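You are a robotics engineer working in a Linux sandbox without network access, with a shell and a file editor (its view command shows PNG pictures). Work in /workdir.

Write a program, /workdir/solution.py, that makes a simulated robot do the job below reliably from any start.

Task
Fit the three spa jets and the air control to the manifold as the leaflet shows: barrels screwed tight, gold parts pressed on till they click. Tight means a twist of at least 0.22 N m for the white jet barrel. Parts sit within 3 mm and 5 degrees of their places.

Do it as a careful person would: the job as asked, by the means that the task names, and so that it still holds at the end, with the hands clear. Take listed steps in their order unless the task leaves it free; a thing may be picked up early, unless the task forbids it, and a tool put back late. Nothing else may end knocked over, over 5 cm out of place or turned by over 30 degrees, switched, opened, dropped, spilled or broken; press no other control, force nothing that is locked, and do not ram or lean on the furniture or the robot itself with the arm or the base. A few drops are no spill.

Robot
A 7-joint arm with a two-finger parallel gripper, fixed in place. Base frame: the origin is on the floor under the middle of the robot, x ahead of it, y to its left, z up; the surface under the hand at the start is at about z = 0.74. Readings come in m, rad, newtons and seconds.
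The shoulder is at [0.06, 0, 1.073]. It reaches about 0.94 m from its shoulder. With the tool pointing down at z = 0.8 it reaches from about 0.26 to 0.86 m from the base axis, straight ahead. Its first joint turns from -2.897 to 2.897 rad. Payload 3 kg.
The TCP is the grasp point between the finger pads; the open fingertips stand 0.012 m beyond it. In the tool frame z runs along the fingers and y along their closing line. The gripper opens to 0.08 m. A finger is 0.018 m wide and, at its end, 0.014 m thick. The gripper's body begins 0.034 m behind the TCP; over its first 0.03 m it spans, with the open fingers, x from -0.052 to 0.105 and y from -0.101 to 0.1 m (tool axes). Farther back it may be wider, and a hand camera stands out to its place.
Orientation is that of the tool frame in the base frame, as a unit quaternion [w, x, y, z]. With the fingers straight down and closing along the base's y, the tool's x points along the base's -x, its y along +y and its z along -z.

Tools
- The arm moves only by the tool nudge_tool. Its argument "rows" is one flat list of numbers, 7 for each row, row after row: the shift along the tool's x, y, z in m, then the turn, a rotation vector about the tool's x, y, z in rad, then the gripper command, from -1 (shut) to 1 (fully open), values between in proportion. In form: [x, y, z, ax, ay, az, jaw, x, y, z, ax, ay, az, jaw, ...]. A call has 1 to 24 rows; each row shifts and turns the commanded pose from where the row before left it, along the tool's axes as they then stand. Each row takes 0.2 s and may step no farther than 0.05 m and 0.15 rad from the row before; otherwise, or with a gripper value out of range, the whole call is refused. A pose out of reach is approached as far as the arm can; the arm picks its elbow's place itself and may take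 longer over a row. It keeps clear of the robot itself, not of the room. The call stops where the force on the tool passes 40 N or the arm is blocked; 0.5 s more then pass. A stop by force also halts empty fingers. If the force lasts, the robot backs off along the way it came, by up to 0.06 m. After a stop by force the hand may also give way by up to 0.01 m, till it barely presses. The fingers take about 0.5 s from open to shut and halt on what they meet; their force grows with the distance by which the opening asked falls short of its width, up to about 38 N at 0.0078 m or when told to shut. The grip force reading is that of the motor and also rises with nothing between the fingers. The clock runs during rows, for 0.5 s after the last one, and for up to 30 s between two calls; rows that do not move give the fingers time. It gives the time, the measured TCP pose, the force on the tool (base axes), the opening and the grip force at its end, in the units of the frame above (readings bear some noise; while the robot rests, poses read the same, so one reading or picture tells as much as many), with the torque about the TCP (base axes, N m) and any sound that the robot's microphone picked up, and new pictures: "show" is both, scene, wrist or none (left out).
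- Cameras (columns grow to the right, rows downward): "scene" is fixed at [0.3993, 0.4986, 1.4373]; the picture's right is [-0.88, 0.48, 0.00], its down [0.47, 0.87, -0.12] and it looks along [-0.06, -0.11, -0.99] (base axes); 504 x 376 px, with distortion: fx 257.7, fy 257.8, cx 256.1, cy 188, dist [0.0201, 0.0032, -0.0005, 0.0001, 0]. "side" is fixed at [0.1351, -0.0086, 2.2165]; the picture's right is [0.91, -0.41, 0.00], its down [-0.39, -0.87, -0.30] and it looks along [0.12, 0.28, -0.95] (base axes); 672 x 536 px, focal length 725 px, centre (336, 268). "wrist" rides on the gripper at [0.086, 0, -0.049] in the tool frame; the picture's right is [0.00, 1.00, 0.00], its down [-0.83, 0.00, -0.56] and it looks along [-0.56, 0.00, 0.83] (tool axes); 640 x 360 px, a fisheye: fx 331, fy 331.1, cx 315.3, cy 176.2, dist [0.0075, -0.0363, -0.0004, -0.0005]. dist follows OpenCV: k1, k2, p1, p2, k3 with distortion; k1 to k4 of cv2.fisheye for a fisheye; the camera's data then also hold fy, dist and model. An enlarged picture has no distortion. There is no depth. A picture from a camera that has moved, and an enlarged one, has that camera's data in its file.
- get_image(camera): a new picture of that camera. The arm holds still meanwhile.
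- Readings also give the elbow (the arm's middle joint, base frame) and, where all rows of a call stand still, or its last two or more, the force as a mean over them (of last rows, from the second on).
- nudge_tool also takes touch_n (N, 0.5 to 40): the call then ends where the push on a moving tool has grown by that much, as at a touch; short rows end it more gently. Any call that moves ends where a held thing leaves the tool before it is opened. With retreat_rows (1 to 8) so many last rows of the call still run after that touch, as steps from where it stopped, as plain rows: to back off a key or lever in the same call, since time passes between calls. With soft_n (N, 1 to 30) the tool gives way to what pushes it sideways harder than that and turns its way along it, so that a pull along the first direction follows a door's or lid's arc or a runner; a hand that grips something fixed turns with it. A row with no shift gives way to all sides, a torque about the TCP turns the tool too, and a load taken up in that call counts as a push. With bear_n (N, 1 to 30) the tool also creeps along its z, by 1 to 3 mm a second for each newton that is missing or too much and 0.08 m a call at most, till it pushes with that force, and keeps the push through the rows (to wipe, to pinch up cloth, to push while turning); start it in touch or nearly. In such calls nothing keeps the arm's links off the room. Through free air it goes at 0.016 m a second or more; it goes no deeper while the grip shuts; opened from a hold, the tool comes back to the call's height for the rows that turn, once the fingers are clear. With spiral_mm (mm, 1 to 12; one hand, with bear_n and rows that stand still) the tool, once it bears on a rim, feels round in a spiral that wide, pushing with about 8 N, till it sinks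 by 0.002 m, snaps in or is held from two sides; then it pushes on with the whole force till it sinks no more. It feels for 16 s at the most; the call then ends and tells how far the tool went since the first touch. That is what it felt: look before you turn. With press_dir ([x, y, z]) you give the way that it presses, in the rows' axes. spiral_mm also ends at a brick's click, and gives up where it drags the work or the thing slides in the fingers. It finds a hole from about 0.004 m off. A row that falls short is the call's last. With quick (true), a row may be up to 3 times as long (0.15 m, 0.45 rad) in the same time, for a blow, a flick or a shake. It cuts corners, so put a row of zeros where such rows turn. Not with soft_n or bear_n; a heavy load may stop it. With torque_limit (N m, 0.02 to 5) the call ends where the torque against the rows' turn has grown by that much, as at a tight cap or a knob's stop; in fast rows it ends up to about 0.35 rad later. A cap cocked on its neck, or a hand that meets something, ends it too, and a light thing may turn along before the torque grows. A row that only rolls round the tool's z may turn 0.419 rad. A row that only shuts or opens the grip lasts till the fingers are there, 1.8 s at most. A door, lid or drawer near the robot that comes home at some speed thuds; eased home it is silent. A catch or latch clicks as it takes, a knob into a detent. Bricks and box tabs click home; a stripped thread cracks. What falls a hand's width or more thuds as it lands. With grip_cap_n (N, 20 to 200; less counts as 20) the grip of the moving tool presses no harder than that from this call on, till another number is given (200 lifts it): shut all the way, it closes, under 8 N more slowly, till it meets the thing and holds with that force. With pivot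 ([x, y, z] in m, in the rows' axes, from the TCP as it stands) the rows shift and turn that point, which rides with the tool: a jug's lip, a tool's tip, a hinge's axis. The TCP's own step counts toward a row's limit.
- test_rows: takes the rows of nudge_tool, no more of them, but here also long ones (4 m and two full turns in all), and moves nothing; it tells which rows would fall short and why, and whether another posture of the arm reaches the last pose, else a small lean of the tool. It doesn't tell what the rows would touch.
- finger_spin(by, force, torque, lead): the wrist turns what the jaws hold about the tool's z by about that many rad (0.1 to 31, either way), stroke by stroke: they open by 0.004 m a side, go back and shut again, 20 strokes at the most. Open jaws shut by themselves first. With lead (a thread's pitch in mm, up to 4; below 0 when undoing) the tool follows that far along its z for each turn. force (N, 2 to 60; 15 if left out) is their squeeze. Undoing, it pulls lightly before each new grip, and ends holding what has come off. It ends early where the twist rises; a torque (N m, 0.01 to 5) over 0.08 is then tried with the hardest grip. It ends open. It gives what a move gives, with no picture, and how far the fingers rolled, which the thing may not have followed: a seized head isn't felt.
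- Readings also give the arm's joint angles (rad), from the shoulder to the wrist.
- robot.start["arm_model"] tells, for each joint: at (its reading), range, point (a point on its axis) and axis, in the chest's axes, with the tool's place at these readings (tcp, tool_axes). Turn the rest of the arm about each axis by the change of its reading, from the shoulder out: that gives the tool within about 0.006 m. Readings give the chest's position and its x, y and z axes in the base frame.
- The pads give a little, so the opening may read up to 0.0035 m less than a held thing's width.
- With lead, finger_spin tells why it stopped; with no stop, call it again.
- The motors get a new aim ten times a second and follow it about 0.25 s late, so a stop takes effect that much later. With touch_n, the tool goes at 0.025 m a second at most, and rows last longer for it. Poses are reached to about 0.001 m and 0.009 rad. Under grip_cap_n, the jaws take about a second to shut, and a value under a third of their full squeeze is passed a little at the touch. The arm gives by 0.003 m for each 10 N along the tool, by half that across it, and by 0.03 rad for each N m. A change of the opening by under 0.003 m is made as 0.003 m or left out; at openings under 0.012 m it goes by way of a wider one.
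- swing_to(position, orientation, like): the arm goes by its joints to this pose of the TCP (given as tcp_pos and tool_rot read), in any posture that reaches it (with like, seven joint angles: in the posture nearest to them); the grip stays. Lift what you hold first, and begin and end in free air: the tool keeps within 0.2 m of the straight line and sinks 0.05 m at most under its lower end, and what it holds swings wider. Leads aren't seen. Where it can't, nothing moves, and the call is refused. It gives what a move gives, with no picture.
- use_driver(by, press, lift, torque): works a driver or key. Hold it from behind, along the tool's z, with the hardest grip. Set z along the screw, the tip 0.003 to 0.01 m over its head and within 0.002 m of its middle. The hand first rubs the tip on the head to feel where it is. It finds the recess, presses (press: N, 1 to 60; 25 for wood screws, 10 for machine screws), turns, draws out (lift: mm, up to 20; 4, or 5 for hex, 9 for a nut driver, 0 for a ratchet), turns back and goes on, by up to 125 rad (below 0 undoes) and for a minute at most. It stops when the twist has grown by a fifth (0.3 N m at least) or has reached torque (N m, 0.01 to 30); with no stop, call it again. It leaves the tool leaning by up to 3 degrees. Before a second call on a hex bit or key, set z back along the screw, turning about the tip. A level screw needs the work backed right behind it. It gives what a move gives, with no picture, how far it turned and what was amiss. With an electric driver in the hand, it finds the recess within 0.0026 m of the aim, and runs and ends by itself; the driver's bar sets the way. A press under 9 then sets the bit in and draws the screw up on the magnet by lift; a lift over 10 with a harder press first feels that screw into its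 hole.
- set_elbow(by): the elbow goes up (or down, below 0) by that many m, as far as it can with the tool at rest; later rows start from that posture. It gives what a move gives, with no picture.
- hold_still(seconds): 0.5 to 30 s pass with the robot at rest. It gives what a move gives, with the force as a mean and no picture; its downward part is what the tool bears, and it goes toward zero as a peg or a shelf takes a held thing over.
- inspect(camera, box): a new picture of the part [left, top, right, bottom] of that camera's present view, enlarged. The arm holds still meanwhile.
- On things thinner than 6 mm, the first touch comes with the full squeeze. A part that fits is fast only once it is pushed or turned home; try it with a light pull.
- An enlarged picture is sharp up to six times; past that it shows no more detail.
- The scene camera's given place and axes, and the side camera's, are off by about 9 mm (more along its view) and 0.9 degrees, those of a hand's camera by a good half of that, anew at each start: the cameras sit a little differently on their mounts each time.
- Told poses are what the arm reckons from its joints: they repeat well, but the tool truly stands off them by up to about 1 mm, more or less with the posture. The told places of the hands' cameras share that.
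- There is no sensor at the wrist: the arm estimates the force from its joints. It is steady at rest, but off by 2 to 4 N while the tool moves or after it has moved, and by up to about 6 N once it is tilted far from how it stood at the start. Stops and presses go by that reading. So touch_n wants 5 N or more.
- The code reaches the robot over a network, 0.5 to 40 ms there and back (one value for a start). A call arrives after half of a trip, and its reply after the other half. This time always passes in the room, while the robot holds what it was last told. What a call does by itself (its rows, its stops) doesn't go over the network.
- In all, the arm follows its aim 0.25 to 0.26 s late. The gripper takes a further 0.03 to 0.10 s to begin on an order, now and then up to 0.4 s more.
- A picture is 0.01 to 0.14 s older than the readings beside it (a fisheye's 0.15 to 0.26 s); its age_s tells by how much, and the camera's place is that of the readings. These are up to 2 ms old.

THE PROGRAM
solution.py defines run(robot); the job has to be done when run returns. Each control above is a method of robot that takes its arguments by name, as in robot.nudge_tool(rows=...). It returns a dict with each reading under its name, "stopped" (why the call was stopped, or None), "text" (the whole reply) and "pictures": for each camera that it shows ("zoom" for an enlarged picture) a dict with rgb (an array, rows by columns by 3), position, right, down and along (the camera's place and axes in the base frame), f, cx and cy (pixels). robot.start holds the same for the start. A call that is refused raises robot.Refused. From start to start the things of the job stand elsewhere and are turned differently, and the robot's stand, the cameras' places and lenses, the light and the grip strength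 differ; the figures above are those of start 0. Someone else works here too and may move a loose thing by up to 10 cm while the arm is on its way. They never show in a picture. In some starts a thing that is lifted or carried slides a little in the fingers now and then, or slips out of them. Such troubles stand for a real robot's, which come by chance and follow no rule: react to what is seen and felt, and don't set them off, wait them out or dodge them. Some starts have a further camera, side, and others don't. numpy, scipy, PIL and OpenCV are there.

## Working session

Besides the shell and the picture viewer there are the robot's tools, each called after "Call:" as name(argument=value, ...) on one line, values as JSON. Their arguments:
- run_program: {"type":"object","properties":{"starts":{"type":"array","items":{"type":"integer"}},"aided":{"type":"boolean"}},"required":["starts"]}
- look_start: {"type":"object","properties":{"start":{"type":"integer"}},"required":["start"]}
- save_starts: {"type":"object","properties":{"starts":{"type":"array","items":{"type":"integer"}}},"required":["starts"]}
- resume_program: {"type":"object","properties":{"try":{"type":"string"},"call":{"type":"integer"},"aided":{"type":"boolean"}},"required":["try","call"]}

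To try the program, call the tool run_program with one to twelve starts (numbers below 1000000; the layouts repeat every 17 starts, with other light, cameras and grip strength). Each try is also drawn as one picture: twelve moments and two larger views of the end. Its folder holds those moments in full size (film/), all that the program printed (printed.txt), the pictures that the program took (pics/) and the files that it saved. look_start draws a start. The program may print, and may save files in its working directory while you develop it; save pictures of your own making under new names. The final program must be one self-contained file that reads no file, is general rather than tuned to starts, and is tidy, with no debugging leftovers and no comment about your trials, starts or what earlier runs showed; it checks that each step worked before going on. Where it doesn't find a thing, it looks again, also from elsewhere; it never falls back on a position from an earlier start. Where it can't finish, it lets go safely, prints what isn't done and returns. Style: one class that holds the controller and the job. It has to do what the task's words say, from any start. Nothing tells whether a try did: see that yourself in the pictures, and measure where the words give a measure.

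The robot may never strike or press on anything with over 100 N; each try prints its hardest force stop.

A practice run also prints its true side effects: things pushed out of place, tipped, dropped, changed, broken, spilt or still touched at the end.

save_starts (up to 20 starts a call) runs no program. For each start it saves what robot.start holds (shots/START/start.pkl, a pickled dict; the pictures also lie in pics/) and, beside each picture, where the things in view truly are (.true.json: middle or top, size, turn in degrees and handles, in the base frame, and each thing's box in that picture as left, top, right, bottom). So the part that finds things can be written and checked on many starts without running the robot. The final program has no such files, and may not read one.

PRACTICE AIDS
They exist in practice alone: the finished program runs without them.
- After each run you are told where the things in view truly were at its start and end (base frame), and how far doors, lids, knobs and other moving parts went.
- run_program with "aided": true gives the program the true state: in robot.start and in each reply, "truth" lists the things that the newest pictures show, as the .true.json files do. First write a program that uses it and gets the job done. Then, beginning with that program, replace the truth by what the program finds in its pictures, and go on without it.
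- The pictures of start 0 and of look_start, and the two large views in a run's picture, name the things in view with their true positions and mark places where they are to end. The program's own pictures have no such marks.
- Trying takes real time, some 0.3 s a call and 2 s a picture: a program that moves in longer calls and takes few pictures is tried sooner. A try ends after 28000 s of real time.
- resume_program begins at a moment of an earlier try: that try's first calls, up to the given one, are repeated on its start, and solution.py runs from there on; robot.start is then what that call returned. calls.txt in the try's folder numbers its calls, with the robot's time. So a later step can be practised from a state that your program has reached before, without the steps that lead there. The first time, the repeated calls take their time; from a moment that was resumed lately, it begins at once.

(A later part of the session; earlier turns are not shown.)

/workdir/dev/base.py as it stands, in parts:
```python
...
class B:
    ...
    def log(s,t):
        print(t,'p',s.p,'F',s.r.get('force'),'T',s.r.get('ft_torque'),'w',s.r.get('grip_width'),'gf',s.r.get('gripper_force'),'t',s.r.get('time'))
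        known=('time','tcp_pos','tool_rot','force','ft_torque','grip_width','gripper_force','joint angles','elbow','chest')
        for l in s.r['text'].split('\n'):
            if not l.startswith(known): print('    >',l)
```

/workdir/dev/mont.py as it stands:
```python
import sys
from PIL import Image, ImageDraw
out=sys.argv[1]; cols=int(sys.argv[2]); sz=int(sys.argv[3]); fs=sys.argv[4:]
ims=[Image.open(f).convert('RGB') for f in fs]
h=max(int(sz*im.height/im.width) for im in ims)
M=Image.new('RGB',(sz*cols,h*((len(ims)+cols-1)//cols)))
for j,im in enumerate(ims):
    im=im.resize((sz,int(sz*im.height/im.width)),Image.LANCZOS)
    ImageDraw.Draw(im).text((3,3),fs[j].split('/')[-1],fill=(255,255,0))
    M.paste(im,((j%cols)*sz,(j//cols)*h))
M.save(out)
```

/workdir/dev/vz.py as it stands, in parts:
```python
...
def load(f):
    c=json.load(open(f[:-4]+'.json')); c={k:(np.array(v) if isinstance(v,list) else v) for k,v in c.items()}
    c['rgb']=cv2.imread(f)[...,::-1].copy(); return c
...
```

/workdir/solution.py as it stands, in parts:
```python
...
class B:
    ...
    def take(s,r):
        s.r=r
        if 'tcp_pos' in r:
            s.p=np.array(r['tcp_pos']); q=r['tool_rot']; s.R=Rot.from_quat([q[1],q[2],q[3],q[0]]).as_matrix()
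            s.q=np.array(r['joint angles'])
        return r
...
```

View /workdir/pics/m_side.png

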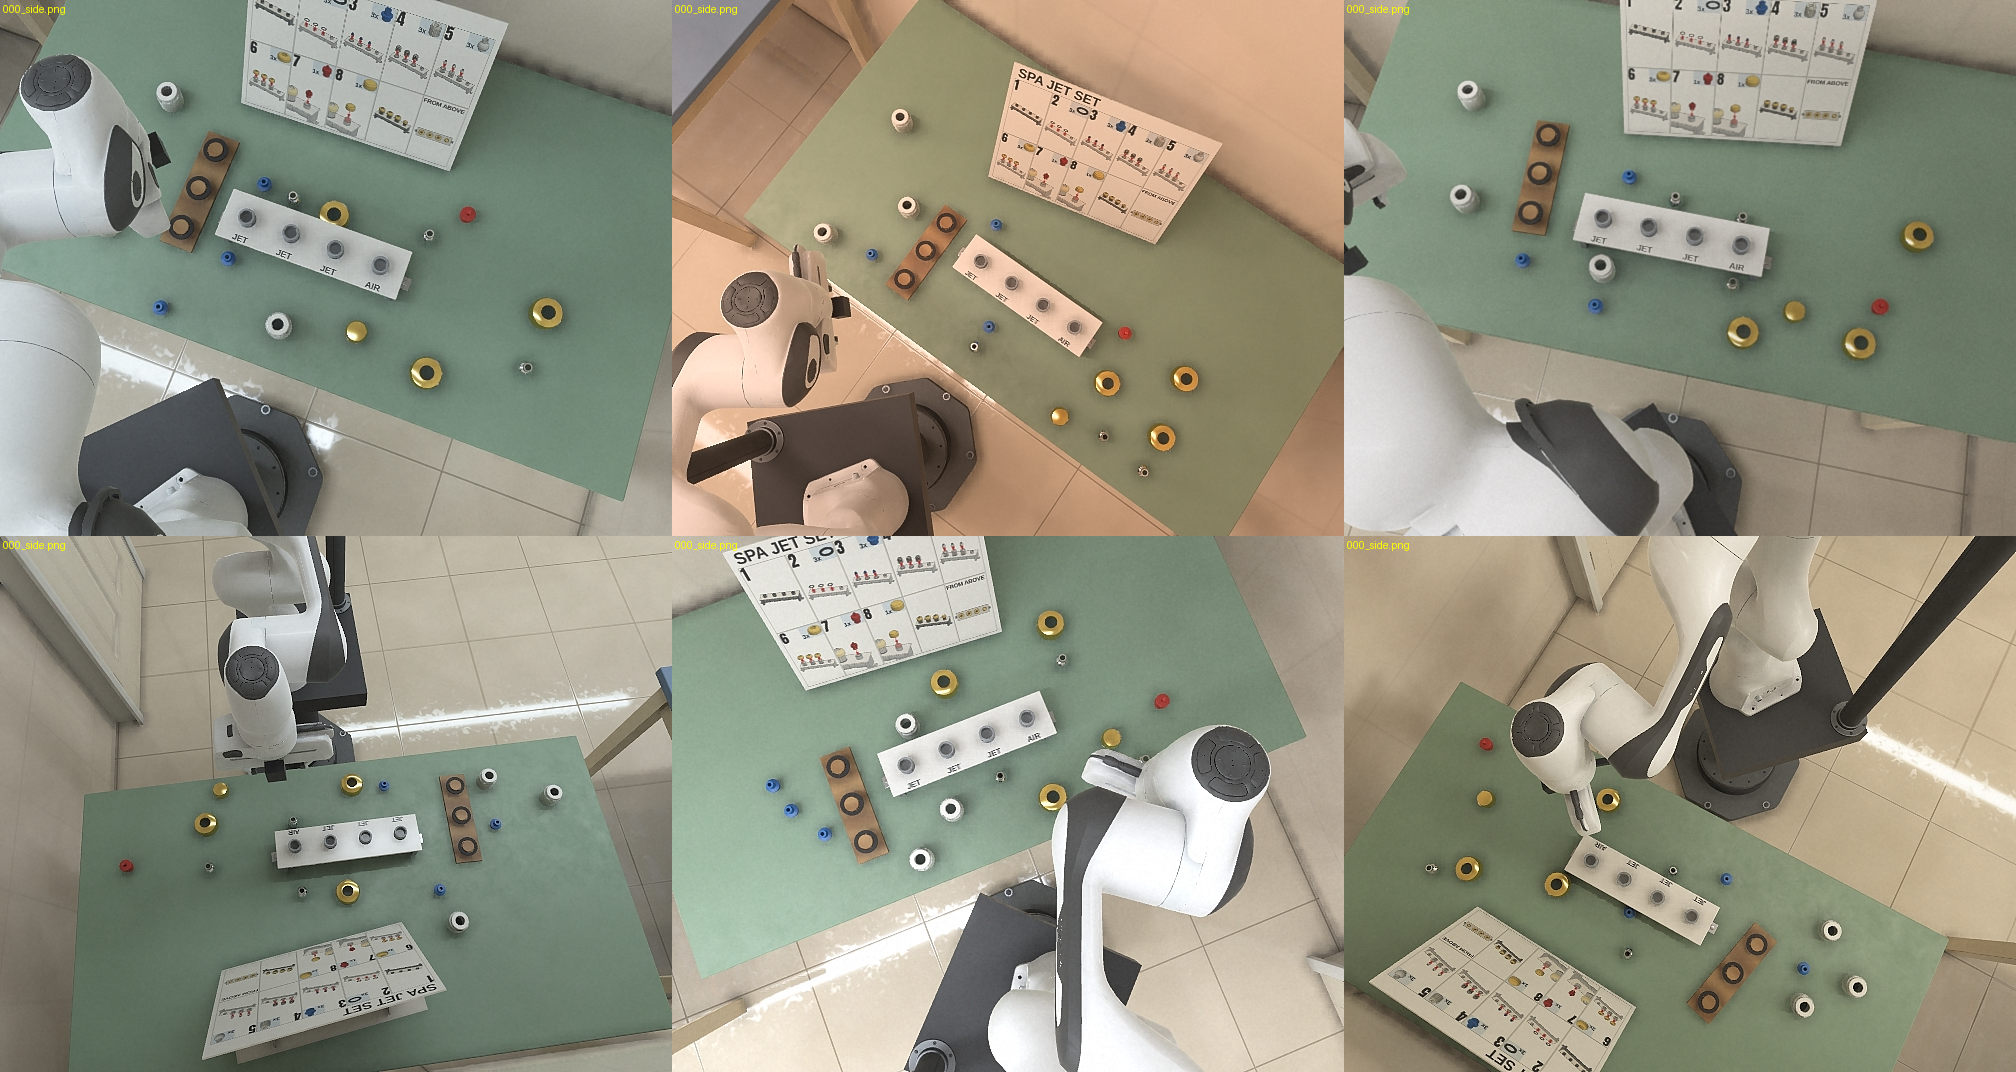

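```bash
cd /workdir; cat > dev/t4.py <<'E'
import numpy as np, cv2, pickle, time
from types import SimpleNamespace as NS
from scipy import ndimage
def pic_of(c):
    return NS(rgb=c['rgb'].astype('f'),eye=np.array(c['position']),axes=np.array([c['right'],c['down'],c['along']]).T,f=c['f'],c=np.array([c['cx'],c['cy']]))
def project(p,P):
    d=(P-p.eye)@p.axes
    return p.c+p.f*d[...,:2]/np.maximum(d[...,2:],1e-3)
def sample(im,uv,border=cv2.BORDER_CONSTANT):
    uv=uv.astype('f'); return cv2.remap(im,uv[...,0],uv[...,1],cv2.INTER_LINEAR,borderMode=border)
def find(p,cell=0.004):
    xs=np.arange(-0.4,0.9,cell); ys=np.arange(-0.9,0.9,cell)
    G=np.stack(np.broadcast_arrays(xs[None],ys[:,None],0.808),-1)
    g=sample(p.rgb.min(2),project(p,G))+5
    lg=np.log(cv2.GaussianBlur(g,(0,0),0.004/cell))
    dark=np.log(cv2.GaussianBlur(g,(0,0),0.008/cell)); dark=cv2.erode(dark,np.ones((3,3)))
    best=(-9,)
    pad=int(0.2/cell); L=np.pad(lg,pad,constant_values=1.6); Dk=np.pad(dark,pad,constant_values=1.6)
    def at(im,v):
        i,j=np.round(v/cell).astype(int)+pad
        return im[j:j+len(ys),i:i+len(xs)]
    S=(np.arange(4)-1.5)*0.082
    for a in np.radians(np.arange(0,180,2)):
        u=np.array([np.cos(a),np.sin(a)]); v=np.array([-u[1],u[0]])
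        W=[at(L,(s+0.041)*u+t*v) for s in S[:3] for t in (-0.025,0,0.025)]
        white=np.mean(W,0); spread=white-np.min(W,0)
        port=white-np.max([at(Dk,s*u) for s in S],0)
        out=white-np.maximum(*[np.mean([at(L,s*u+t*v) for s in S],0) for t in (-0.065,0.065)])
        sc=np.minimum(port,0.6)+np.minimum(np.minimum(port,out),0.6)-2*spread
        sc[white<np.log(60)]=-9
        j,i=np.unravel_index(sc.argmax(),sc.shape)
        if sc[j,i]>best[0]: best=(sc[j,i],G[j,i],a,port[j,i],out[j,i],spread[j,i])
    return best
if __name__=='__main__':
  ims=[]
  for i in range(17):
    s=pickle.load(open(f'shots/{i}/start.pkl','rb'))
    for cam in ('scene','side'):
        p=pic_of(s['pictures'][cam]); t=time.time(); b=find(p)
        print(i,cam,'%.2f'%b[0],b[1].round(3),'%.0f'%np.degrees(b[2]),np.round(b[3:],2),'%.1fs'%(time.time()-t))
E
python3 dev/t4.py
```

```text
0 scene 0.96 [0.368 0.412 0.808] 134 [0.51 0.61 0.03] 0.6s
0 side 0.99 [0.432 0.344 0.808] 134 [0.53 0.54 0.04] 0.7s
1 scene 0.94 [0.452 0.32  0.808] 136 [0.51 0.65 0.04] 0.6s
1 side 0.98 [0.448 0.316 0.808] 134 [0.52 0.75 0.03] 0.6s
2 scene 1.11 [0.424 0.344 0.808] 138 [0.62 0.54 0.01] 0.6s
2 side 1.07 [0.36  0.4   0.808] 138 [0.56 0.74 0.02] 0.6s
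3 scene 0.99 [0.36  0.548 0.808] 130 [0.54 0.68 0.04] 0.6s
3 side 1.12 [0.408 0.496 0.808] 134 [0.59 0.6  0.03] 0.7s
4 scene 0.97 [0.288 0.468 0.808] 128 [0.55 0.58 0.07] 0.7s
4 side 0.50 [0.432 0.704 0.808] 140 [0.35 0.19 0.02] 0.6s
5 scene 1.06 [0.388 0.436 0.808] 138 [0.57 0.57 0.04] 0.9s
5 side 0.98 [0.396 0.44  0.808] 134 [0.52 0.53 0.03] 0.8s
6 scene 1.05 [0.652 0.04  0.808] 92 [0.6  0.5  0.03] 0.7s
6 side 0.98 [0.64  0.128 0.808] 90 [0.53 0.57 0.04] 0.7s
7 scene 1.10 [ 0.328 -0.36   0.808] 42 [0.63 0.57 0.04] 0.7s
7 side 0.97 [ 0.448 -0.256  0.808] 48 [0.57 0.48 0.04] 0.7s
8 scene 0.97 [0.46  0.304 0.808] 136 [0.53 0.52 0.04] 0.6s
8 side 0.95 [0.424 0.36  0.808] 134 [0.55 0.45 0.03] 0.6s
9 scene 0.99 [0.34  0.432 0.808] 134 [0.55 0.52 0.04] 0.6s
9 side 1.07 [0.324 0.456 0.808] 134 [0.58 0.59 0.04] 0.6s
10 scene 1.14 [ 0.452 -0.26   0.808] 44 [0.63 0.64 0.03] 0.6s
10 side 1.02 [ 0.408 -0.316  0.808] 46 [0.61 0.51 0.04] 0.6s
11 scene 1.08 [0.616 0.096 0.808] 90 [0.63 0.6  0.06] 0.6s
11 side 0.87 [0.6   0.18  0.808] 90 [0.51 0.58 0.07] 0.6s
12 scene 0.90 [0.492 0.42  0.808] 134 [0.48 0.56 0.03] 0.6s
12 side 0.95 [0.492 0.416 0.808] 134 [0.5  0.61 0.03] 0.6s
13 scene 0.98 [0.436 0.428 0.808] 134 [0.6  0.52 0.07] 0.5s
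13 side 0.55 [0.572 0.72  0.808] 140 [0.45 0.13 0.02] 0.6s
14 scene 1.09 [0.392 0.416 0.808] 134 [0.6  0.56 0.04] 0.6s
14 side 1.06 [0.372 0.408 0.808] 136 [0.57 0.59 0.04] 0.6s
15 scene 0.89 [0.476 0.364 0.808] 134 [0.53 0.54 0.09] 0.6s
15 side 0.93 [0.36  0.492 0.808] 132 [0.51 0.53 0.04] 0.6s
16 scene 1.07 [0.3   0.476 0.808] 138 [0.59 0.61 0.06] 0.6s
16 side 0.98 [0.4   0.368 0.808] 134 [0.53 0.55 0.04] 0.6s
```

```bash
cd /workdir; cat > dev/c1.py <<'E'
from types import SimpleNamespace as Record
import cv2, numpy as np, pickle, time
from scipy.spatial.transform import Rotation
np.set_printoptions(precision=4, suppress=True, linewidth=200)
UP=np.array([0,0,1.0]); TABLE=0.74
class Job:
    def __init__(self,robot):
        self.robot=robot; self.read(robot.start); self.aim=self.pos,self.rot; self.opening=0.08
        w=robot.start['pictures']['wrist']; A=np.array([w['right'],w['down'],w['along']]).T
        self.mount=np.r_[(w['position']-self.pos)@A,0,0,0]; self.lens=self.rot.T@A; self.log=[]
    def read(self,r):
        self.reply=r; self.pos=np.array(r['tcp_pos']); w,x,y,z=r['tool_rot']; self.rot=Rotation.from_quat([x,y,z,w]).as_matrix()
        az=np.arctan2(self.pos[1],self.pos[0]-0.06); yaw=np.arctan2(-self.rot[0,1],self.rot[1,1])
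        self.yaw=az+(yaw-az+2.356)%(2*np.pi)-2.356; self.pitch=np.arctan2(self.rot[2,0],-self.rot[2,2])
        return r
    @staticmethod
    def orient(yaw,pitch):
        return Rotation.from_euler('ZY',[yaw,np.pi+pitch]).as_matrix()
    def rows(self,way,speed):
        rows=[]; pos,rot=self.aim; last=np.r_[pos,self.yaw,self.pitch]
        for goal in way:
            d=goal-last; n=int(max(np.linalg.norm(d[:3])/(0.2*speed),np.linalg.norm(d[3:])/0.135))+1
            for i in range(1,n+1):
                s=last+d*i/n; R=self.orient(*s[3:])
                rows.append([*(s[:3]-pos)@rot,*Rotation.from_matrix(rot.T@R).as_rotvec(),self.opening/0.04-1]); pos,rot=s[:3],R
            last=goal
        return rows
    def move(self,*way,speed=0.24,**k):
        rows=self.rows(way,speed)+[[0]*6+[self.opening/0.04-1]]*2
        for i in range(0,len(rows),24):
            r=self.read(self.robot.nudge_tool(rows=np.ravel(rows[i:i+24]).tolist(),**k))
            if r['stopped']: print('STOP',r['stopped']); break
        p,R=way[-1][:3],self.orient(*way[-1][3:]); e=self.pos-p; rv=Rotation.from_matrix(self.rot@R.T).as_rotvec()
        print('err',e*1e3,rv*1e3,'q',r['joint angles'],r['time'])
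        self.aim=(p+0.3*e,Rotation.from_rotvec(0.3*rv).as_matrix()@R) if np.linalg.norm(e)<0.003 and np.linalg.norm(rv)<0.03 else (self.pos,self.rot)
    def view(self,target,yaw,pitch,rise,dist):
        A=self.orient(yaw,pitch)@self.lens
        return np.r_[target-dist*(A@[0,-np.sin(rise),np.cos(rise)])-A@self.mount[:3],yaw,pitch]
    def shoot(self,rise,half,tag):
        v=176-331*rise; h=min(v,360-v,half)
        r=self.robot.inspect(camera='wrist',box=[int(315-half),int(v-h),int(315+half),int(v+h)]); c=r['pictures']['zoom']
        self.log.append((tag,self.pos,self.rot,c,r.get('truth'))); print(tag,'f',c['f'],c['cx'],c['cy'])
        return self.pic_of(c)
    def pic_of(self,c):
        return Record(rgb=c['rgb'].astype('f'),eye=np.array(c['position']),axes=np.array([c['right'],c['down'],c['along']]).T,f=c['f'],c=np.array([c['cx'],c['cy']]))
    def project(self,p,P):
        d=(P-p.eye)@p.axes
        return p.c+p.f*d[...,:2]/np.maximum(d[...,2:],1e-3)
    def find(self,p,cell=0.004):
        xs=np.arange(-0.4,0.9,cell); ys=np.arange(-0.9,0.9,cell)
        G=np.stack(np.broadcast_arrays(xs[None],ys[:,None],0.808),-1); uv=self.project(p,G).astype('f')
        g=cv2.remap(p.rgb.min(2),uv[...,0],uv[...,1],cv2.INTER_LINEAR)+5
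        lg=np.log(cv2.GaussianBlur(g,(0,0),0.004/cell))
        dark=np.log(cv2.GaussianBlur(g,(0,0),0.008/cell)); dark=cv2.erode(dark,np.ones((3,3)))
        best=(-9,)
        pad=int(0.2/cell); L=np.pad(lg,pad,constant_values=1.6); Dk=np.pad(dark,pad,constant_values=1.6)
        def at(im,v):
            i,j=np.round(v/cell).astype(int)+pad
            return im[j:j+len(ys),i:i+len(xs)]
        S=(np.arange(4)-1.5)*0.082
        for a in np.radians(np.arange(0,180,2)):
            u=np.array([np.cos(a),np.sin(a)]); v=np.array([-u[1],u[0]])
            W=[at(L,s*u+t*v) for s in (-0.152,-0.082,0,0.082,0.152) for t in (-0.025,0.025)]
            white=np.mean(W,0); spread=white-np.min(W,0)
            port=white-np.max([at(Dk,s*u) for s in S],0)
            out=white-np.maximum(*[np.mean([at(L,s*u+t*v) for s in S],0) for t in (-0.065,0.065)])
            sc=np.minimum(port,0.6)+np.minimum(np.minimum(port,out),0.6)-2*spread
            j,i=np.unravel_index(sc.argmax(),sc.shape)
            if sc[j,i]>best[0]: best=(sc[j,i],G[j,i],a)
        sc,c,a=best; az=np.arctan2(c[1],c[0]); a=az+(a-az)%np.pi
        print('manifold',sc,c,a)
        return c,a
    def run(self):
        c,a=self.find(self.pic_of(self.robot.start['pictures']['scene'])); u=np.array([np.cos(a),np.sin(a),0])
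        self.opening=0.0
        pics=[]
        for s in (0.40,0.14,-0.12,-0.38):
            self.move(self.view(np.r_[(c+u*s)[:2],TABLE],a,0.36,0.237,0.43)); pics.append(self.shoot(0.1,240,'survey'))
        c,a=self.find(pics[2]); u=np.array([np.cos(a),np.sin(a),0]); c[2]=0.815
        print(self.robot.test_rows(rows=[0,0,0.1,0,0,0,0, 0,0,0,0,0,-2.8,0, 0,0.9,0,0,0,0,0]))
        for k in range(4):
            self.move(self.view(c+u*(k-1.5)*0.082,a,0,0.25,0.15)); self.shoot(0.2,150,'port')
        self.move(self.view(c+u*0.041,a-1.57,-0.45,0,0.2)); self.shoot(0,150,'cal')
        self.move(self.view(c+u*0.041,a-3.0,0,0.25,0.15)); self.shoot(0.2,150,'cal')
        self.move(self.view(c-u*0.041,a-3.0,0.55,0.05,0.19)); self.shoot(0.05,150,'cal')
        pickle.dump((self.robot.start,self.log),open('log.pkl','wb'))
def run(robot): Job(robot).run()
E
cp dev/c1.py solution.py
```

```text
(no output)
```

Call:
run_program(starts=[17,23], aided=true)

```text
start 17: the program ran to its end; ended at 28 s after 23 calls; force stops 0; side effects: jets leaflet is still touched; picture: runs/012_start17/film.png
truly, at the start (base frame, m): black gasket middle [0.207, 0.348, 0.76], turned -15.0 degrees; blue nozzle middle [0.062, 0.459, 0.754], turned -35.0 degrees; silver ball spout middle [0.665, 0.045, 0.756], turned -129.0 degrees; black gasket middle [0.228, 0.425, 0.76], turned -15.0 degrees; blue nozzle middle [0.431, 0.459, 0.754], turned -23.0 degrees; silver ball spout middle [0.631, -0.072, 0.756], turned -118.0 degrees; black gasket middle [0.248, 0.503, 0.76], turned -15.0 degrees; blue nozzle middle [0.305, 0.612, 0.754], turned 34.0 degrees; silver ball spout middle [0.547, 0.434, 0.756], turned -144.0 degrees; red air spool middle [0.773, 0.301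, 0.76], turned 47.0 degrees; white jet barrel middle [0.097, 0.676, 0.763], turned -88.0 degrees; gold face ring middle [0.354, 0.234, 0.752], turned 128.0 degrees; white jet barrel middle [0.003, 0.575, 0.763], turned -66.0 degrees; gold face ring middle [0.467, 0.166, 0.752], turned -51.0 degrees; white jet barrel middle [0.152, 0.759, 0.763], turned -80.0 degrees; gold face ring middle [0.783, 0.158, 0.752], turned 145.0 degrees
truly, at the end (base frame, m): black gasket middle [0.207, 0.348, 0.76], turned -15.0 degrees; blue nozzle middle [0.062, 0.459, 0.754], turned -35.0 degrees; silver ball spout middle [0.665, 0.045, 0.756], turned -129.0 degrees; black gasket middle [0.228, 0.425, 0.76], turned -15.0 degrees; blue nozzle middle [0.431, 0.459, 0.754], turned -23.0 degrees; silver ball spout middle [0.631, -0.072, 0.756], turned -118.0 degrees; black gasket middle [0.248, 0.503, 0.76], turned -15.0 degrees; blue nozzle middle [0.305, 0.612, 0.754], turned 34.0 degrees; silver ball spout middle [0.547, 0.434, 0.756], turned -144.0 degrees; red air spool middle [0.773, 0.301, 0.76], turned 47.0 degrees; white jet barrel middle [0.097, 0.676, 0.763], turned -88.0 degrees; gold face ring middle [0.354, 0.234, 0.752], turned 128.0 degrees; white jet barrel middle [0.003, 0.575, 0.763], turned -66.0 degrees; gold face ring middle [0.467, 0.166, 0.752], turned -51.0 degrees; white jet barrel middle [0.152, 0.759, 0.763], turned -80.0 degrees; gold face ring middle [0.783, 0.158, 0.752], turned 145.0 degrees
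 'yaw': -118.0, 'tilt': 0, 'foot_top_z': [0.74, 0.773]}, {'name': 'black gasket', 'centre': [0.248, 0.503, 0.76], 'size': [0.046, 0.046, 0.004], 'yaw': -15.0, 'tilt': 0, 'foot_top_z': [0.758, 0.762]}, {'name': 'blue nozzle', 'centre': [0.305, 0.612, 0.754], 'size': [0.027, 0.027, 0.029], 'yaw': 34.0, 'tilt': 0, 'foot_top_z': [0.74, 0.769]}, {'name': 'silver ball spout', 'centre': [0.547, 0.434, 0.756], 'size': [0.028, 0.028, 0.033], 'yaw': -144.0, 'tilt': 0, 'foot_top_z': [0.74, 0.773]}, {'name': 'red air spool', 'centre': [0.773, 0.301, 0.76], 'size': [0.028, 0.028, 0.04], 'yaw': 47.0, 'tilt': 0, 'foot_top_z': [0.74, 0.78]}, {'name': 'white jet barrel', 'centre': [0.097, 0.676, 0.763], 'size': [0.045, 0.045, 0.046], 'yaw': -88.0, 'tilt': 0, 'foot_top_z': [0.74, 0.786]}, {'name': 'gold face ring', 'centre': [0.354, 0.234, 0.752], 'size': [0.057, 0.057, 0.025], 'yaw': 128.0, 'tilt': 0, 'foot_top_z': [0.74, 0.765]}, {'name': 'white jet barrel', 'centre': [0.003, 0.575, 0.763], 'size': [0.045, 0.045, 0.046], 'yaw': -66.0, 'tilt': 0, 'foot_top_z': [0.74, 0.786]}, {'name': 'gold face ring', 'centre': [0.467, 0.166, 0.752], 'size': [0.057, 0.057, 0.025], 'yaw': -51.0, 'tilt': 0, 'foot_top_z': [0.74, 0.765]}, {'name': 'white jet barrel', 'centre': [0.152, 0.759, 0.763], 'size': [0.045, 0.045, 0.046], 'yaw': -80.0, 'tilt': 0, 'foot_top_z': [0.74, 0.786]}, {'name': 'gold face ring', 'centre': [0.783, 0.158, 0.752], 'size': [0.057, 0.057, 0.025], 'yaw': 145.0, 'tilt': 0, 'foot_top_z': [0.74, 0.765]}], 'pictures': {}}
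err [-0.7289  0.2146 -0.9624] [ 1.8269 -0.8134  1.7155] q [0.668, 0.782, 0.024, 1.325, -0.021, 1.033, -1.609] 15.3
port f 582.8 320.6 467.0
err [-0.3602  0.3767 -0.6624] [-2.0262  5.2784 -0.1114] q [0.785, 0.791, 0.014, 1.307, -0.007, 1.049, -1.504] 16.6
port f 582.8 320.6 467.0
err [ 0.2085  0.1388 -0.0624] [ 1.0131 -2.6392 -0.1114] q [0.881, 0.826, 0.033, 1.246, -0.03, 1.07, -1.384] 18.0
port f 582.8 320.6 467.0
err [ 0.2772  0.301  -0.2624] [ 1.8261 -0.813  -0.1114] q [0.976, 0.911, 0.054, 1.096, -0.047, 1.134, -1.274] 19.4
port f 582.8 320.6 467.0
err [0.1967 0.3669 0.4832] [ 4.786   0.3281 -2.454 ] q [1.208, 0.48, -0.314, 2.054, 0.26, 0.19, -0.017] 22.9
cal f 604.2 320.5 320.2
err [ 0.338  -0.4133 -0.0624] [-1.8795  0.682  -1.7183] q [1.203, 0.911, -0.592, 1.244, 0.508, 1.134, 1.279] 26.3
cal f 582.8 320.6 467.0
err [ 0.1443 -0.5126 -0.0338] [-4.1882 -1.2332 -0.5162] q [0.749, 0.993, -0.356, 0.983, 0.808, 1.482, 1.019] 28.3
cal f 590.7 320.5 362.4

start 23: the program ran to its end; ended at 25 s after 23 calls; force stops 0; side effects: none; picture: runs/012_start23/film.png
truly, at the start (base frame, m): black gasket middle [0.513, 0.266, 0.76], turned -79.0 degrees; blue nozzle middle [0.771, 0.459, 0.754], turned 20.0 degrees; silver ball spout middle [0.496, -0.466, 0.756], turned -26.0 degrees; black gasket middle [0.592, 0.281, 0.76], turned -79.0 degrees; blue nozzle middle [0.671, 0.6, 0.754], turned -171.0 degrees; silver ball spout middle [0.809, -0.442, 0.756], turned -52.0 degrees; black gasket middle [0.67, 0.297, 0.76], turned -79.0 degrees; blue nozzle middle [0.499, 0.382, 0.754], turned -139.0 degrees; silver ball spout middle [0.744, -0.174, 0.756], turned -100.0 degrees; red air spool middle [0.696, -0.354, 0.76], turned 98.0 degrees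; white jet barrel middle [0.719, 0.391, 0.763], turned -17.0 degrees; gold face ring middle [0.526, -0.041, 0.752], turned 56.0 degrees; white jet barrel middle [0.533, 0.474, 0.763], turned 36.0 degrees; gold face ring middle [0.619, -0.218, 0.752], turned 98.0 degrees; white jet barrel middle [0.879, 0.293, 0.763], turned -32.0 degrees; gold face ring middle [0.509, -0.341, 0.752], turned -115.0 degrees
truly, at the end (base frame, m): black gasket middle [0.513, 0.266, 0.76], turned -79.0 degrees; blue nozzle middle [0.771, 0.459, 0.754], turned 20.0 degrees; silver ball spout middle [0.496, -0.466, 0.756], turned -26.0 degrees; black gasket middle [0.592, 0.281, 0.76], turned -79.0 degrees; blue nozzle middle [0.671, 0.6, 0.754], turned -171.0 degrees; silver ball spout middle [0.809, -0.442, 0.756], turned -52.0 degrees; black gasket middle [0.67, 0.297, 0.76], turned -79.0 degrees; blue nozzle middle [0.499, 0.382, 0.754], turned -139.0 degrees; silver ball spout middle [0.744, -0.174, 0.756], turned -100.0 degrees; red air spool middle [0.696, -0.354, 0.76], turned 98.0 degrees; white jet barrel middle [0.719, 0.391, 0.763], turned -17.0 degrees; gold face ring middle [0.526, -0.041, 0.752], turned 56.0 degrees; white jet barrel middle [0.533, 0.474, 0.763], turned 36.0 degrees; gold face ring middle [0.619, -0.218, 0.752], turned 98.0 degrees; white jet barrel middle [0.879, 0.293, 0.763], turned -32.0 degrees; gold face ring middle [0.509, -0.341, 0.752], turned -115.0 degrees
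foot_top_z': [0.74, 0.773]}, {'name': 'black gasket', 'centre': [0.67, 0.297, 0.76], 'size': [0.046, 0.046, 0.004], 'yaw': -79.0, 'tilt': 0, 'foot_top_z': [0.758, 0.762]}, {'name': 'blue nozzle', 'centre': [0.499, 0.382, 0.754], 'size': [0.027, 0.027, 0.029], 'yaw': -139.0, 'tilt': 0, 'foot_top_z': [0.74, 0.769]}, {'name': 'silver ball spout', 'centre': [0.744, -0.174, 0.756], 'size': [0.028, 0.028, 0.033], 'yaw': -100.0, 'tilt': 0, 'foot_top_z': [0.74, 0.773]}, {'name': 'red air spool', 'centre': [0.696, -0.354, 0.76], 'size': [0.028, 0.028, 0.04], 'yaw': 98.0, 'tilt': 0, 'foot_top_z': [0.74, 0.78]}, {'name': 'white jet barrel', 'centre': [0.719, 0.391, 0.763], 'size': [0.045, 0.045, 0.046], 'yaw': -17.0, 'tilt': 0, 'foot_top_z': [0.74, 0.786]}, {'name': 'gold face ring', 'centre': [0.526, -0.041, 0.752], 'size': [0.057, 0.057, 0.025], 'yaw': 56.0, 'tilt': 0, 'foot_top_z': [0.74, 0.765]}, {'name': 'white jet barrel', 'centre': [0.533, 0.474, 0.763], 'size': [0.045, 0.045, 0.046], 'yaw': 36.0, 'tilt': 0, 'foot_top_z': [0.74, 0.786]}, {'name': 'gold face ring', 'centre': [0.619, -0.218, 0.752], 'size': [0.057, 0.057, 0.025], 'yaw': 98.0, 'tilt': 0, 'foot_top_z': [0.74, 0.765]}, {'name': 'white jet barrel', 'centre': [0.879, 0.293, 0.763], 'size': [0.045, 0.045, 0.046], 'yaw': -32.0, 'tilt': 0, 'foot_top_z': [0.74, 0.786]}, {'name': 'gold face ring', 'centre': [0.509, -0.341, 0.752], 'size': [0.057, 0.057, 0.025], 'yaw': -115.0, 'tilt': 0, 'foot_top_z': [0.74, 0.765]}], 'pictures': {}}
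err [-5.9521 -5.5247  3.5842] [-7.0721 -1.4144 -2.8288] q [-0.059, 1.218, 0.068, 0.529, -0.073, 1.393, -1.59] 13.8
port f 582.8 320.6 467.0
err [ -5.8521 -43.4247   0.9842] [-4.2433  1.4144  2.8288] q [0.003, 1.253, 0.045, 0.471, -0.049, 1.421, -1.548] 14.9
port f 582.8 320.6 467.0
err [ -6.5521 -95.5247   0.6842] [-5.6537  0.      1.4134] q [0.04, 1.239, 0.045, 0.499, -0.049, 1.405, -1.51] 16.5
port f 582.8 320.6 467.0
err [  -8.2521 -155.8247    0.3842] [-7.0721  1.4144  2.8288] q [0.066, 1.243, 0.045, 0.492, -0.051, 1.41, -1.482] 17.2
port f 582.8 320.6 467.0
err [0.1184 1.3126 0.0705] [3.8985 4.2011 0.0963] q [0.414, 0.653, -0.288, 1.745, 0.251, 0.333, 0.002] 21.5
cal f 604.2 320.5 320.2
err [-11.8383   5.1576  -0.1158] [-58.5704 -15.5194 185.39  ] q [0.225, 1.292, -0.48, 0.457, 0.407, 1.422, 1.271] 24.6
cal f 582.8 320.6 467.0
err [-14.4868  96.2611  -9.5264] [-569.8404 -134.7945  165.2607] q [0.206, 1.274, -0.428, 0.476, 0.379, 1.417, 1.276] 25.4
cal f 590.7 320.5 362.4
```

```bash
cd /workdir; ls runs | tail -2; python3 dev/mont.py pics/m.png 4 480 runs/013*/pics/*zoom.png
```

```text
012_start17
012_start23Traceback (most recent call last):
  File "/workdir/dev/mont.py", line 4, in <module>
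    ims=[Image.open(f).convert('RGB') for f in fs]
         ~~~~~~~~~~^^^
    fp = builtins.open(filename, "rb")
FileNotFoundError: [Errno 2] No such file or directory: 'runs/013*/pics/*zoom.png'
```

```bash
cd /workdir; python3 dev/mont.py pics/m.png 4 480 $(ls runs/012_start17/pics/*zoom.png | head -4) $(ls runs/012_start23/pics/*zoom.png | head -4); grep -h -E "manifold|survey" runs/012*/printed.txt | cut -c1-200; grep -h "^{" runs/012_start17/printed.txt | cut -c1-900; head -12 runs/012_start17/printed.txt | cut -c1-200
```

```text
manifold 0.7998285 [0.424 0.348 0.808] 2.3387411976724017
survey f 303.7 320.5 372.2
survey f 303.7 320.5 372.2
survey f 303.7 320.5 372.2
survey f 303.7 320.5 372.2
manifold 0.20661354 [0.576 0.536 0.808] 2.303834612632515
manifold 0.9647236 [0.632 0.032 0.808] 1.5707963267948966
survey f 303.7 320.5 372.2
survey f 303.7 320.5 372.2
survey f 303.7 320.5 372.2
survey f 303.7 320.5 372.2
manifold 0.090325356 [0.872 0.06  0.808] 1.5707963267948966
{'stopped': None, 'text': 'would fall short: row 2, 3 (row 2: joint 7 at its end (1 is at the shoulder); short by 0.0 m and 0.506 rad; no clear posture reaches the last pose from here)', 'would fall short': 'row 2, 3 (row 2: joint 7 at its end (1 is at the shoulder); short by 0.0 m and 0.506 rad; no clear posture reaches the last pose from here)', 'truth': [{'name': 'black gasket', 'centre': [0.207, 0.348, 0.76], 'size': [0.046, 0.046, 0.004], 'yaw': -15.0, 'tilt': 0, 'foot_top_z': [0.758, 0.762]}, {'name': 'blue nozzle', 'centre': [0.062, 0.459, 0.754], 'size': [0.027, 0.027, 0.029], 'yaw': -35.0, 'tilt': 0, 'foot_top_z': [0.74, 0.769]}, {'name': 'silver ball spout', 'centre': [0.665, 0.045, 0.756], 'size': [0.028, 0.028, 0.033], 'yaw': -129.0, 'tilt': 0, 'foot_top_z': [0.74, 0.773]}, {'name': 'black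 gasket', 'centre': [0.228, 0.425, 0.76], 'size': [0.046, 0.046, 0.004], 'yaw': -15.0, '
manifold 0.7998285 [0.424 0.348 0.808] 2.3387411976724017
err [ 0.4956 -0.2712  0.476 ] [ 1.4827 -0.9192  1.382 ] q [1.354, 0.681, 0.393, 1.026, -0.464, 1.761, -0.658] 5.3
survey f 303.7 320.5 372.2
err [-0.0156 -0.1429  0.276 ] [ 1.6733 -1.3894 -1.1983] q [0.932, 0.063, 0.33, 1.922, -0.344, 1.349, -0.967] 7.5
survey f 303.7 320.5 372.2
err [-0.3267  0.2855 -0.324 ] [ 1.4827 -0.9192  1.382 ] q [0.681, -0.141, 0.082, 2.19, -0.389, 1.117, -1.4] 9.6
survey f 303.7 320.5 372.2
err [-0.2379 -0.1862 -0.724 ] [ 1.4827 -0.9192  1.382 ] q [0.44, 0.044, -0.166, 2.014, -0.384, 0.944, -1.859] 11.8
survey f 303.7 320.5 372.2
manifold 0.20661354 [0.576 0.536 0.808] 2.303834612632515
{'stopped': None, 'text': 'would fall short: row 2, 3 (row 2: joint 7 at its end (1 is at the shoulder); short by 0.0 m and 0.506 rad; no clear posture reaches the last pose from here)', 'would fall s
err [-0.7289  0.2146 -0.9624] [ 1.8269 -0.8134  1.7155] q [0.668, 0.782, 0.024, 1.325, -0.021, 1.033, -1.609] 15.3
```

View /workdir/pics/m.png

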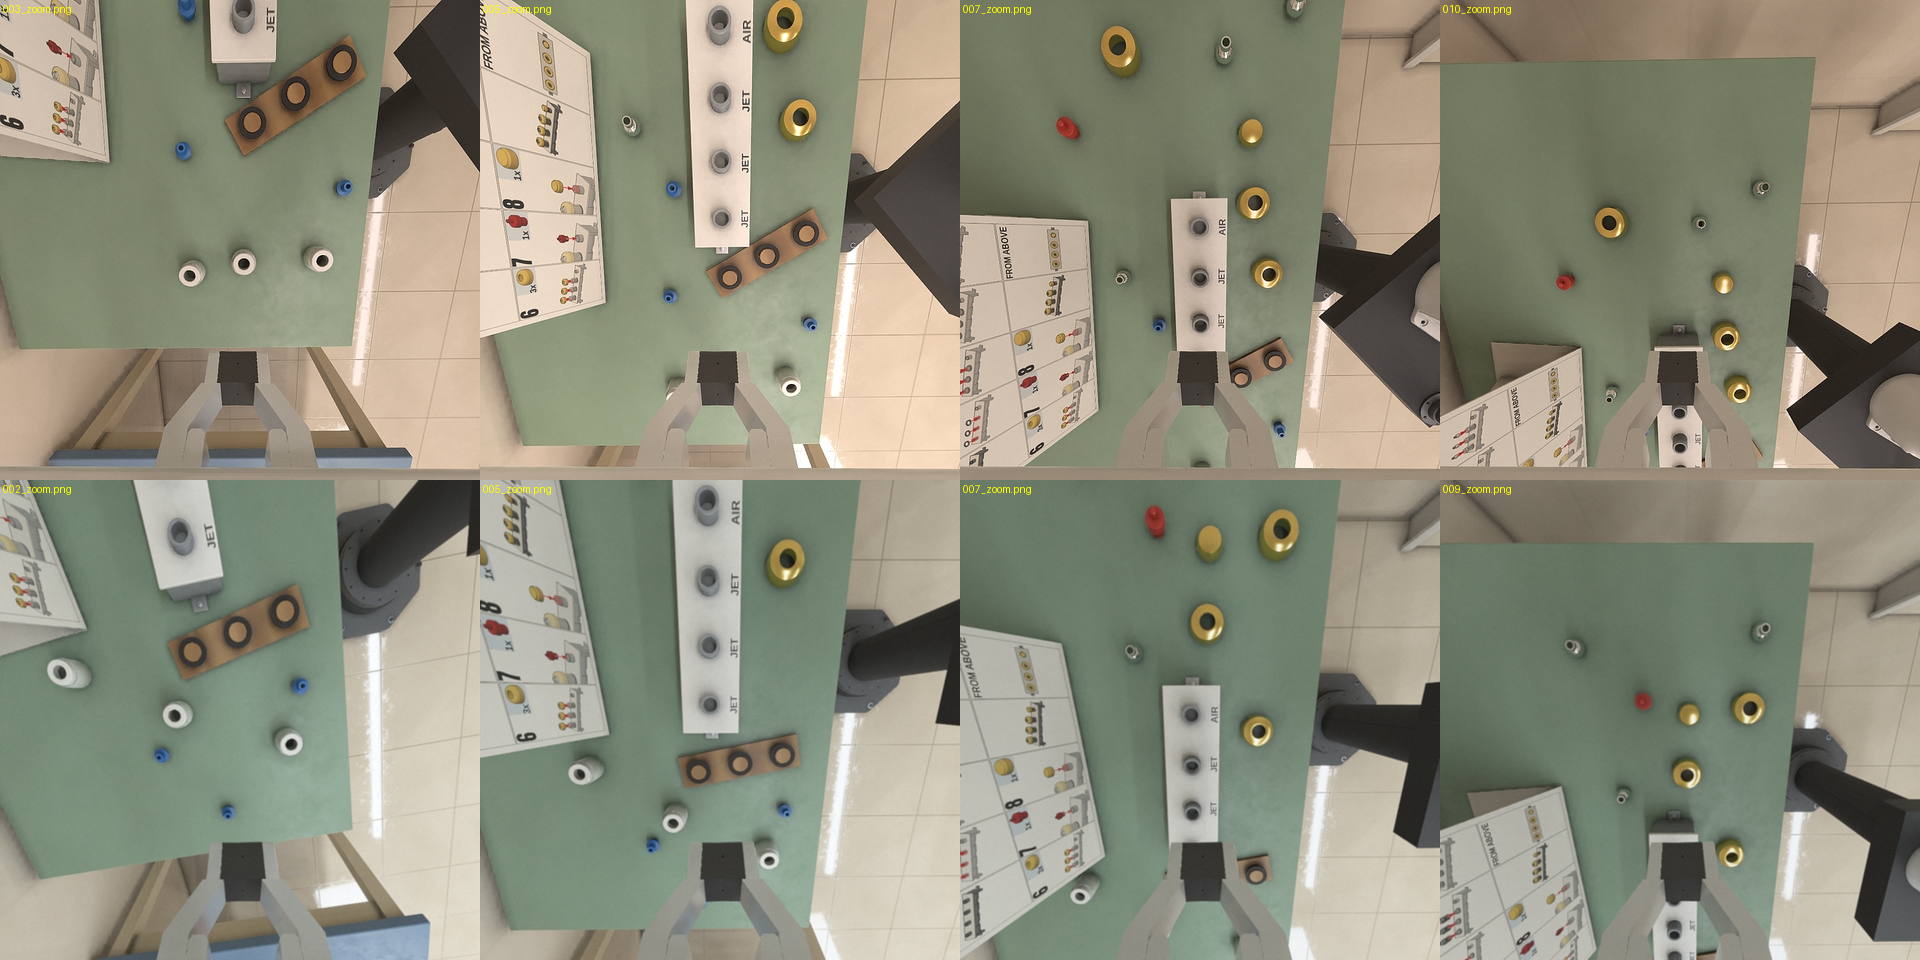

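```bash
cd /workdir; python3 - <<'E'
s=open('dev/c1.py').read()
a=s.index("        pics=[]"); b=s.index("        for k in range(4):")
s=s[:a]+'''        self.move(self.view(np.r_[(c+u*0.04)[:2],TABLE],a,0.36,0.237,0.43)); pic=self.shoot(0.1,240,'survey')
        c,a=self.find(pic); u=np.array([np.cos(a),np.sin(a),0]); c[2]=0.815
        if self.score<0.5: return
        for s in (0.36,-0.28):
            self.move(self.view(np.r_[(c+u*s)[:2],TABLE],a,0.36,0.237,0.43)); self.shoot(0.1,240,'survey')
'''+s[b:]
s=s.replace("print('manifold',sc,c,a)","print('manifold',sc,c,a); self.score=sc").replace("print('err',e*1e3,rv*1e3,'q',r['joint angles'],r['time'])","self.log.append(('move',e,rv,r['joint angles'],r['time']))").replace("; print(tag,'f',c['f'],c['cx'],c['cy'])","")
open('dev/c1.py','w').write(s)
E
cp dev/c1.py solution.py
```

```text
(no output)
```

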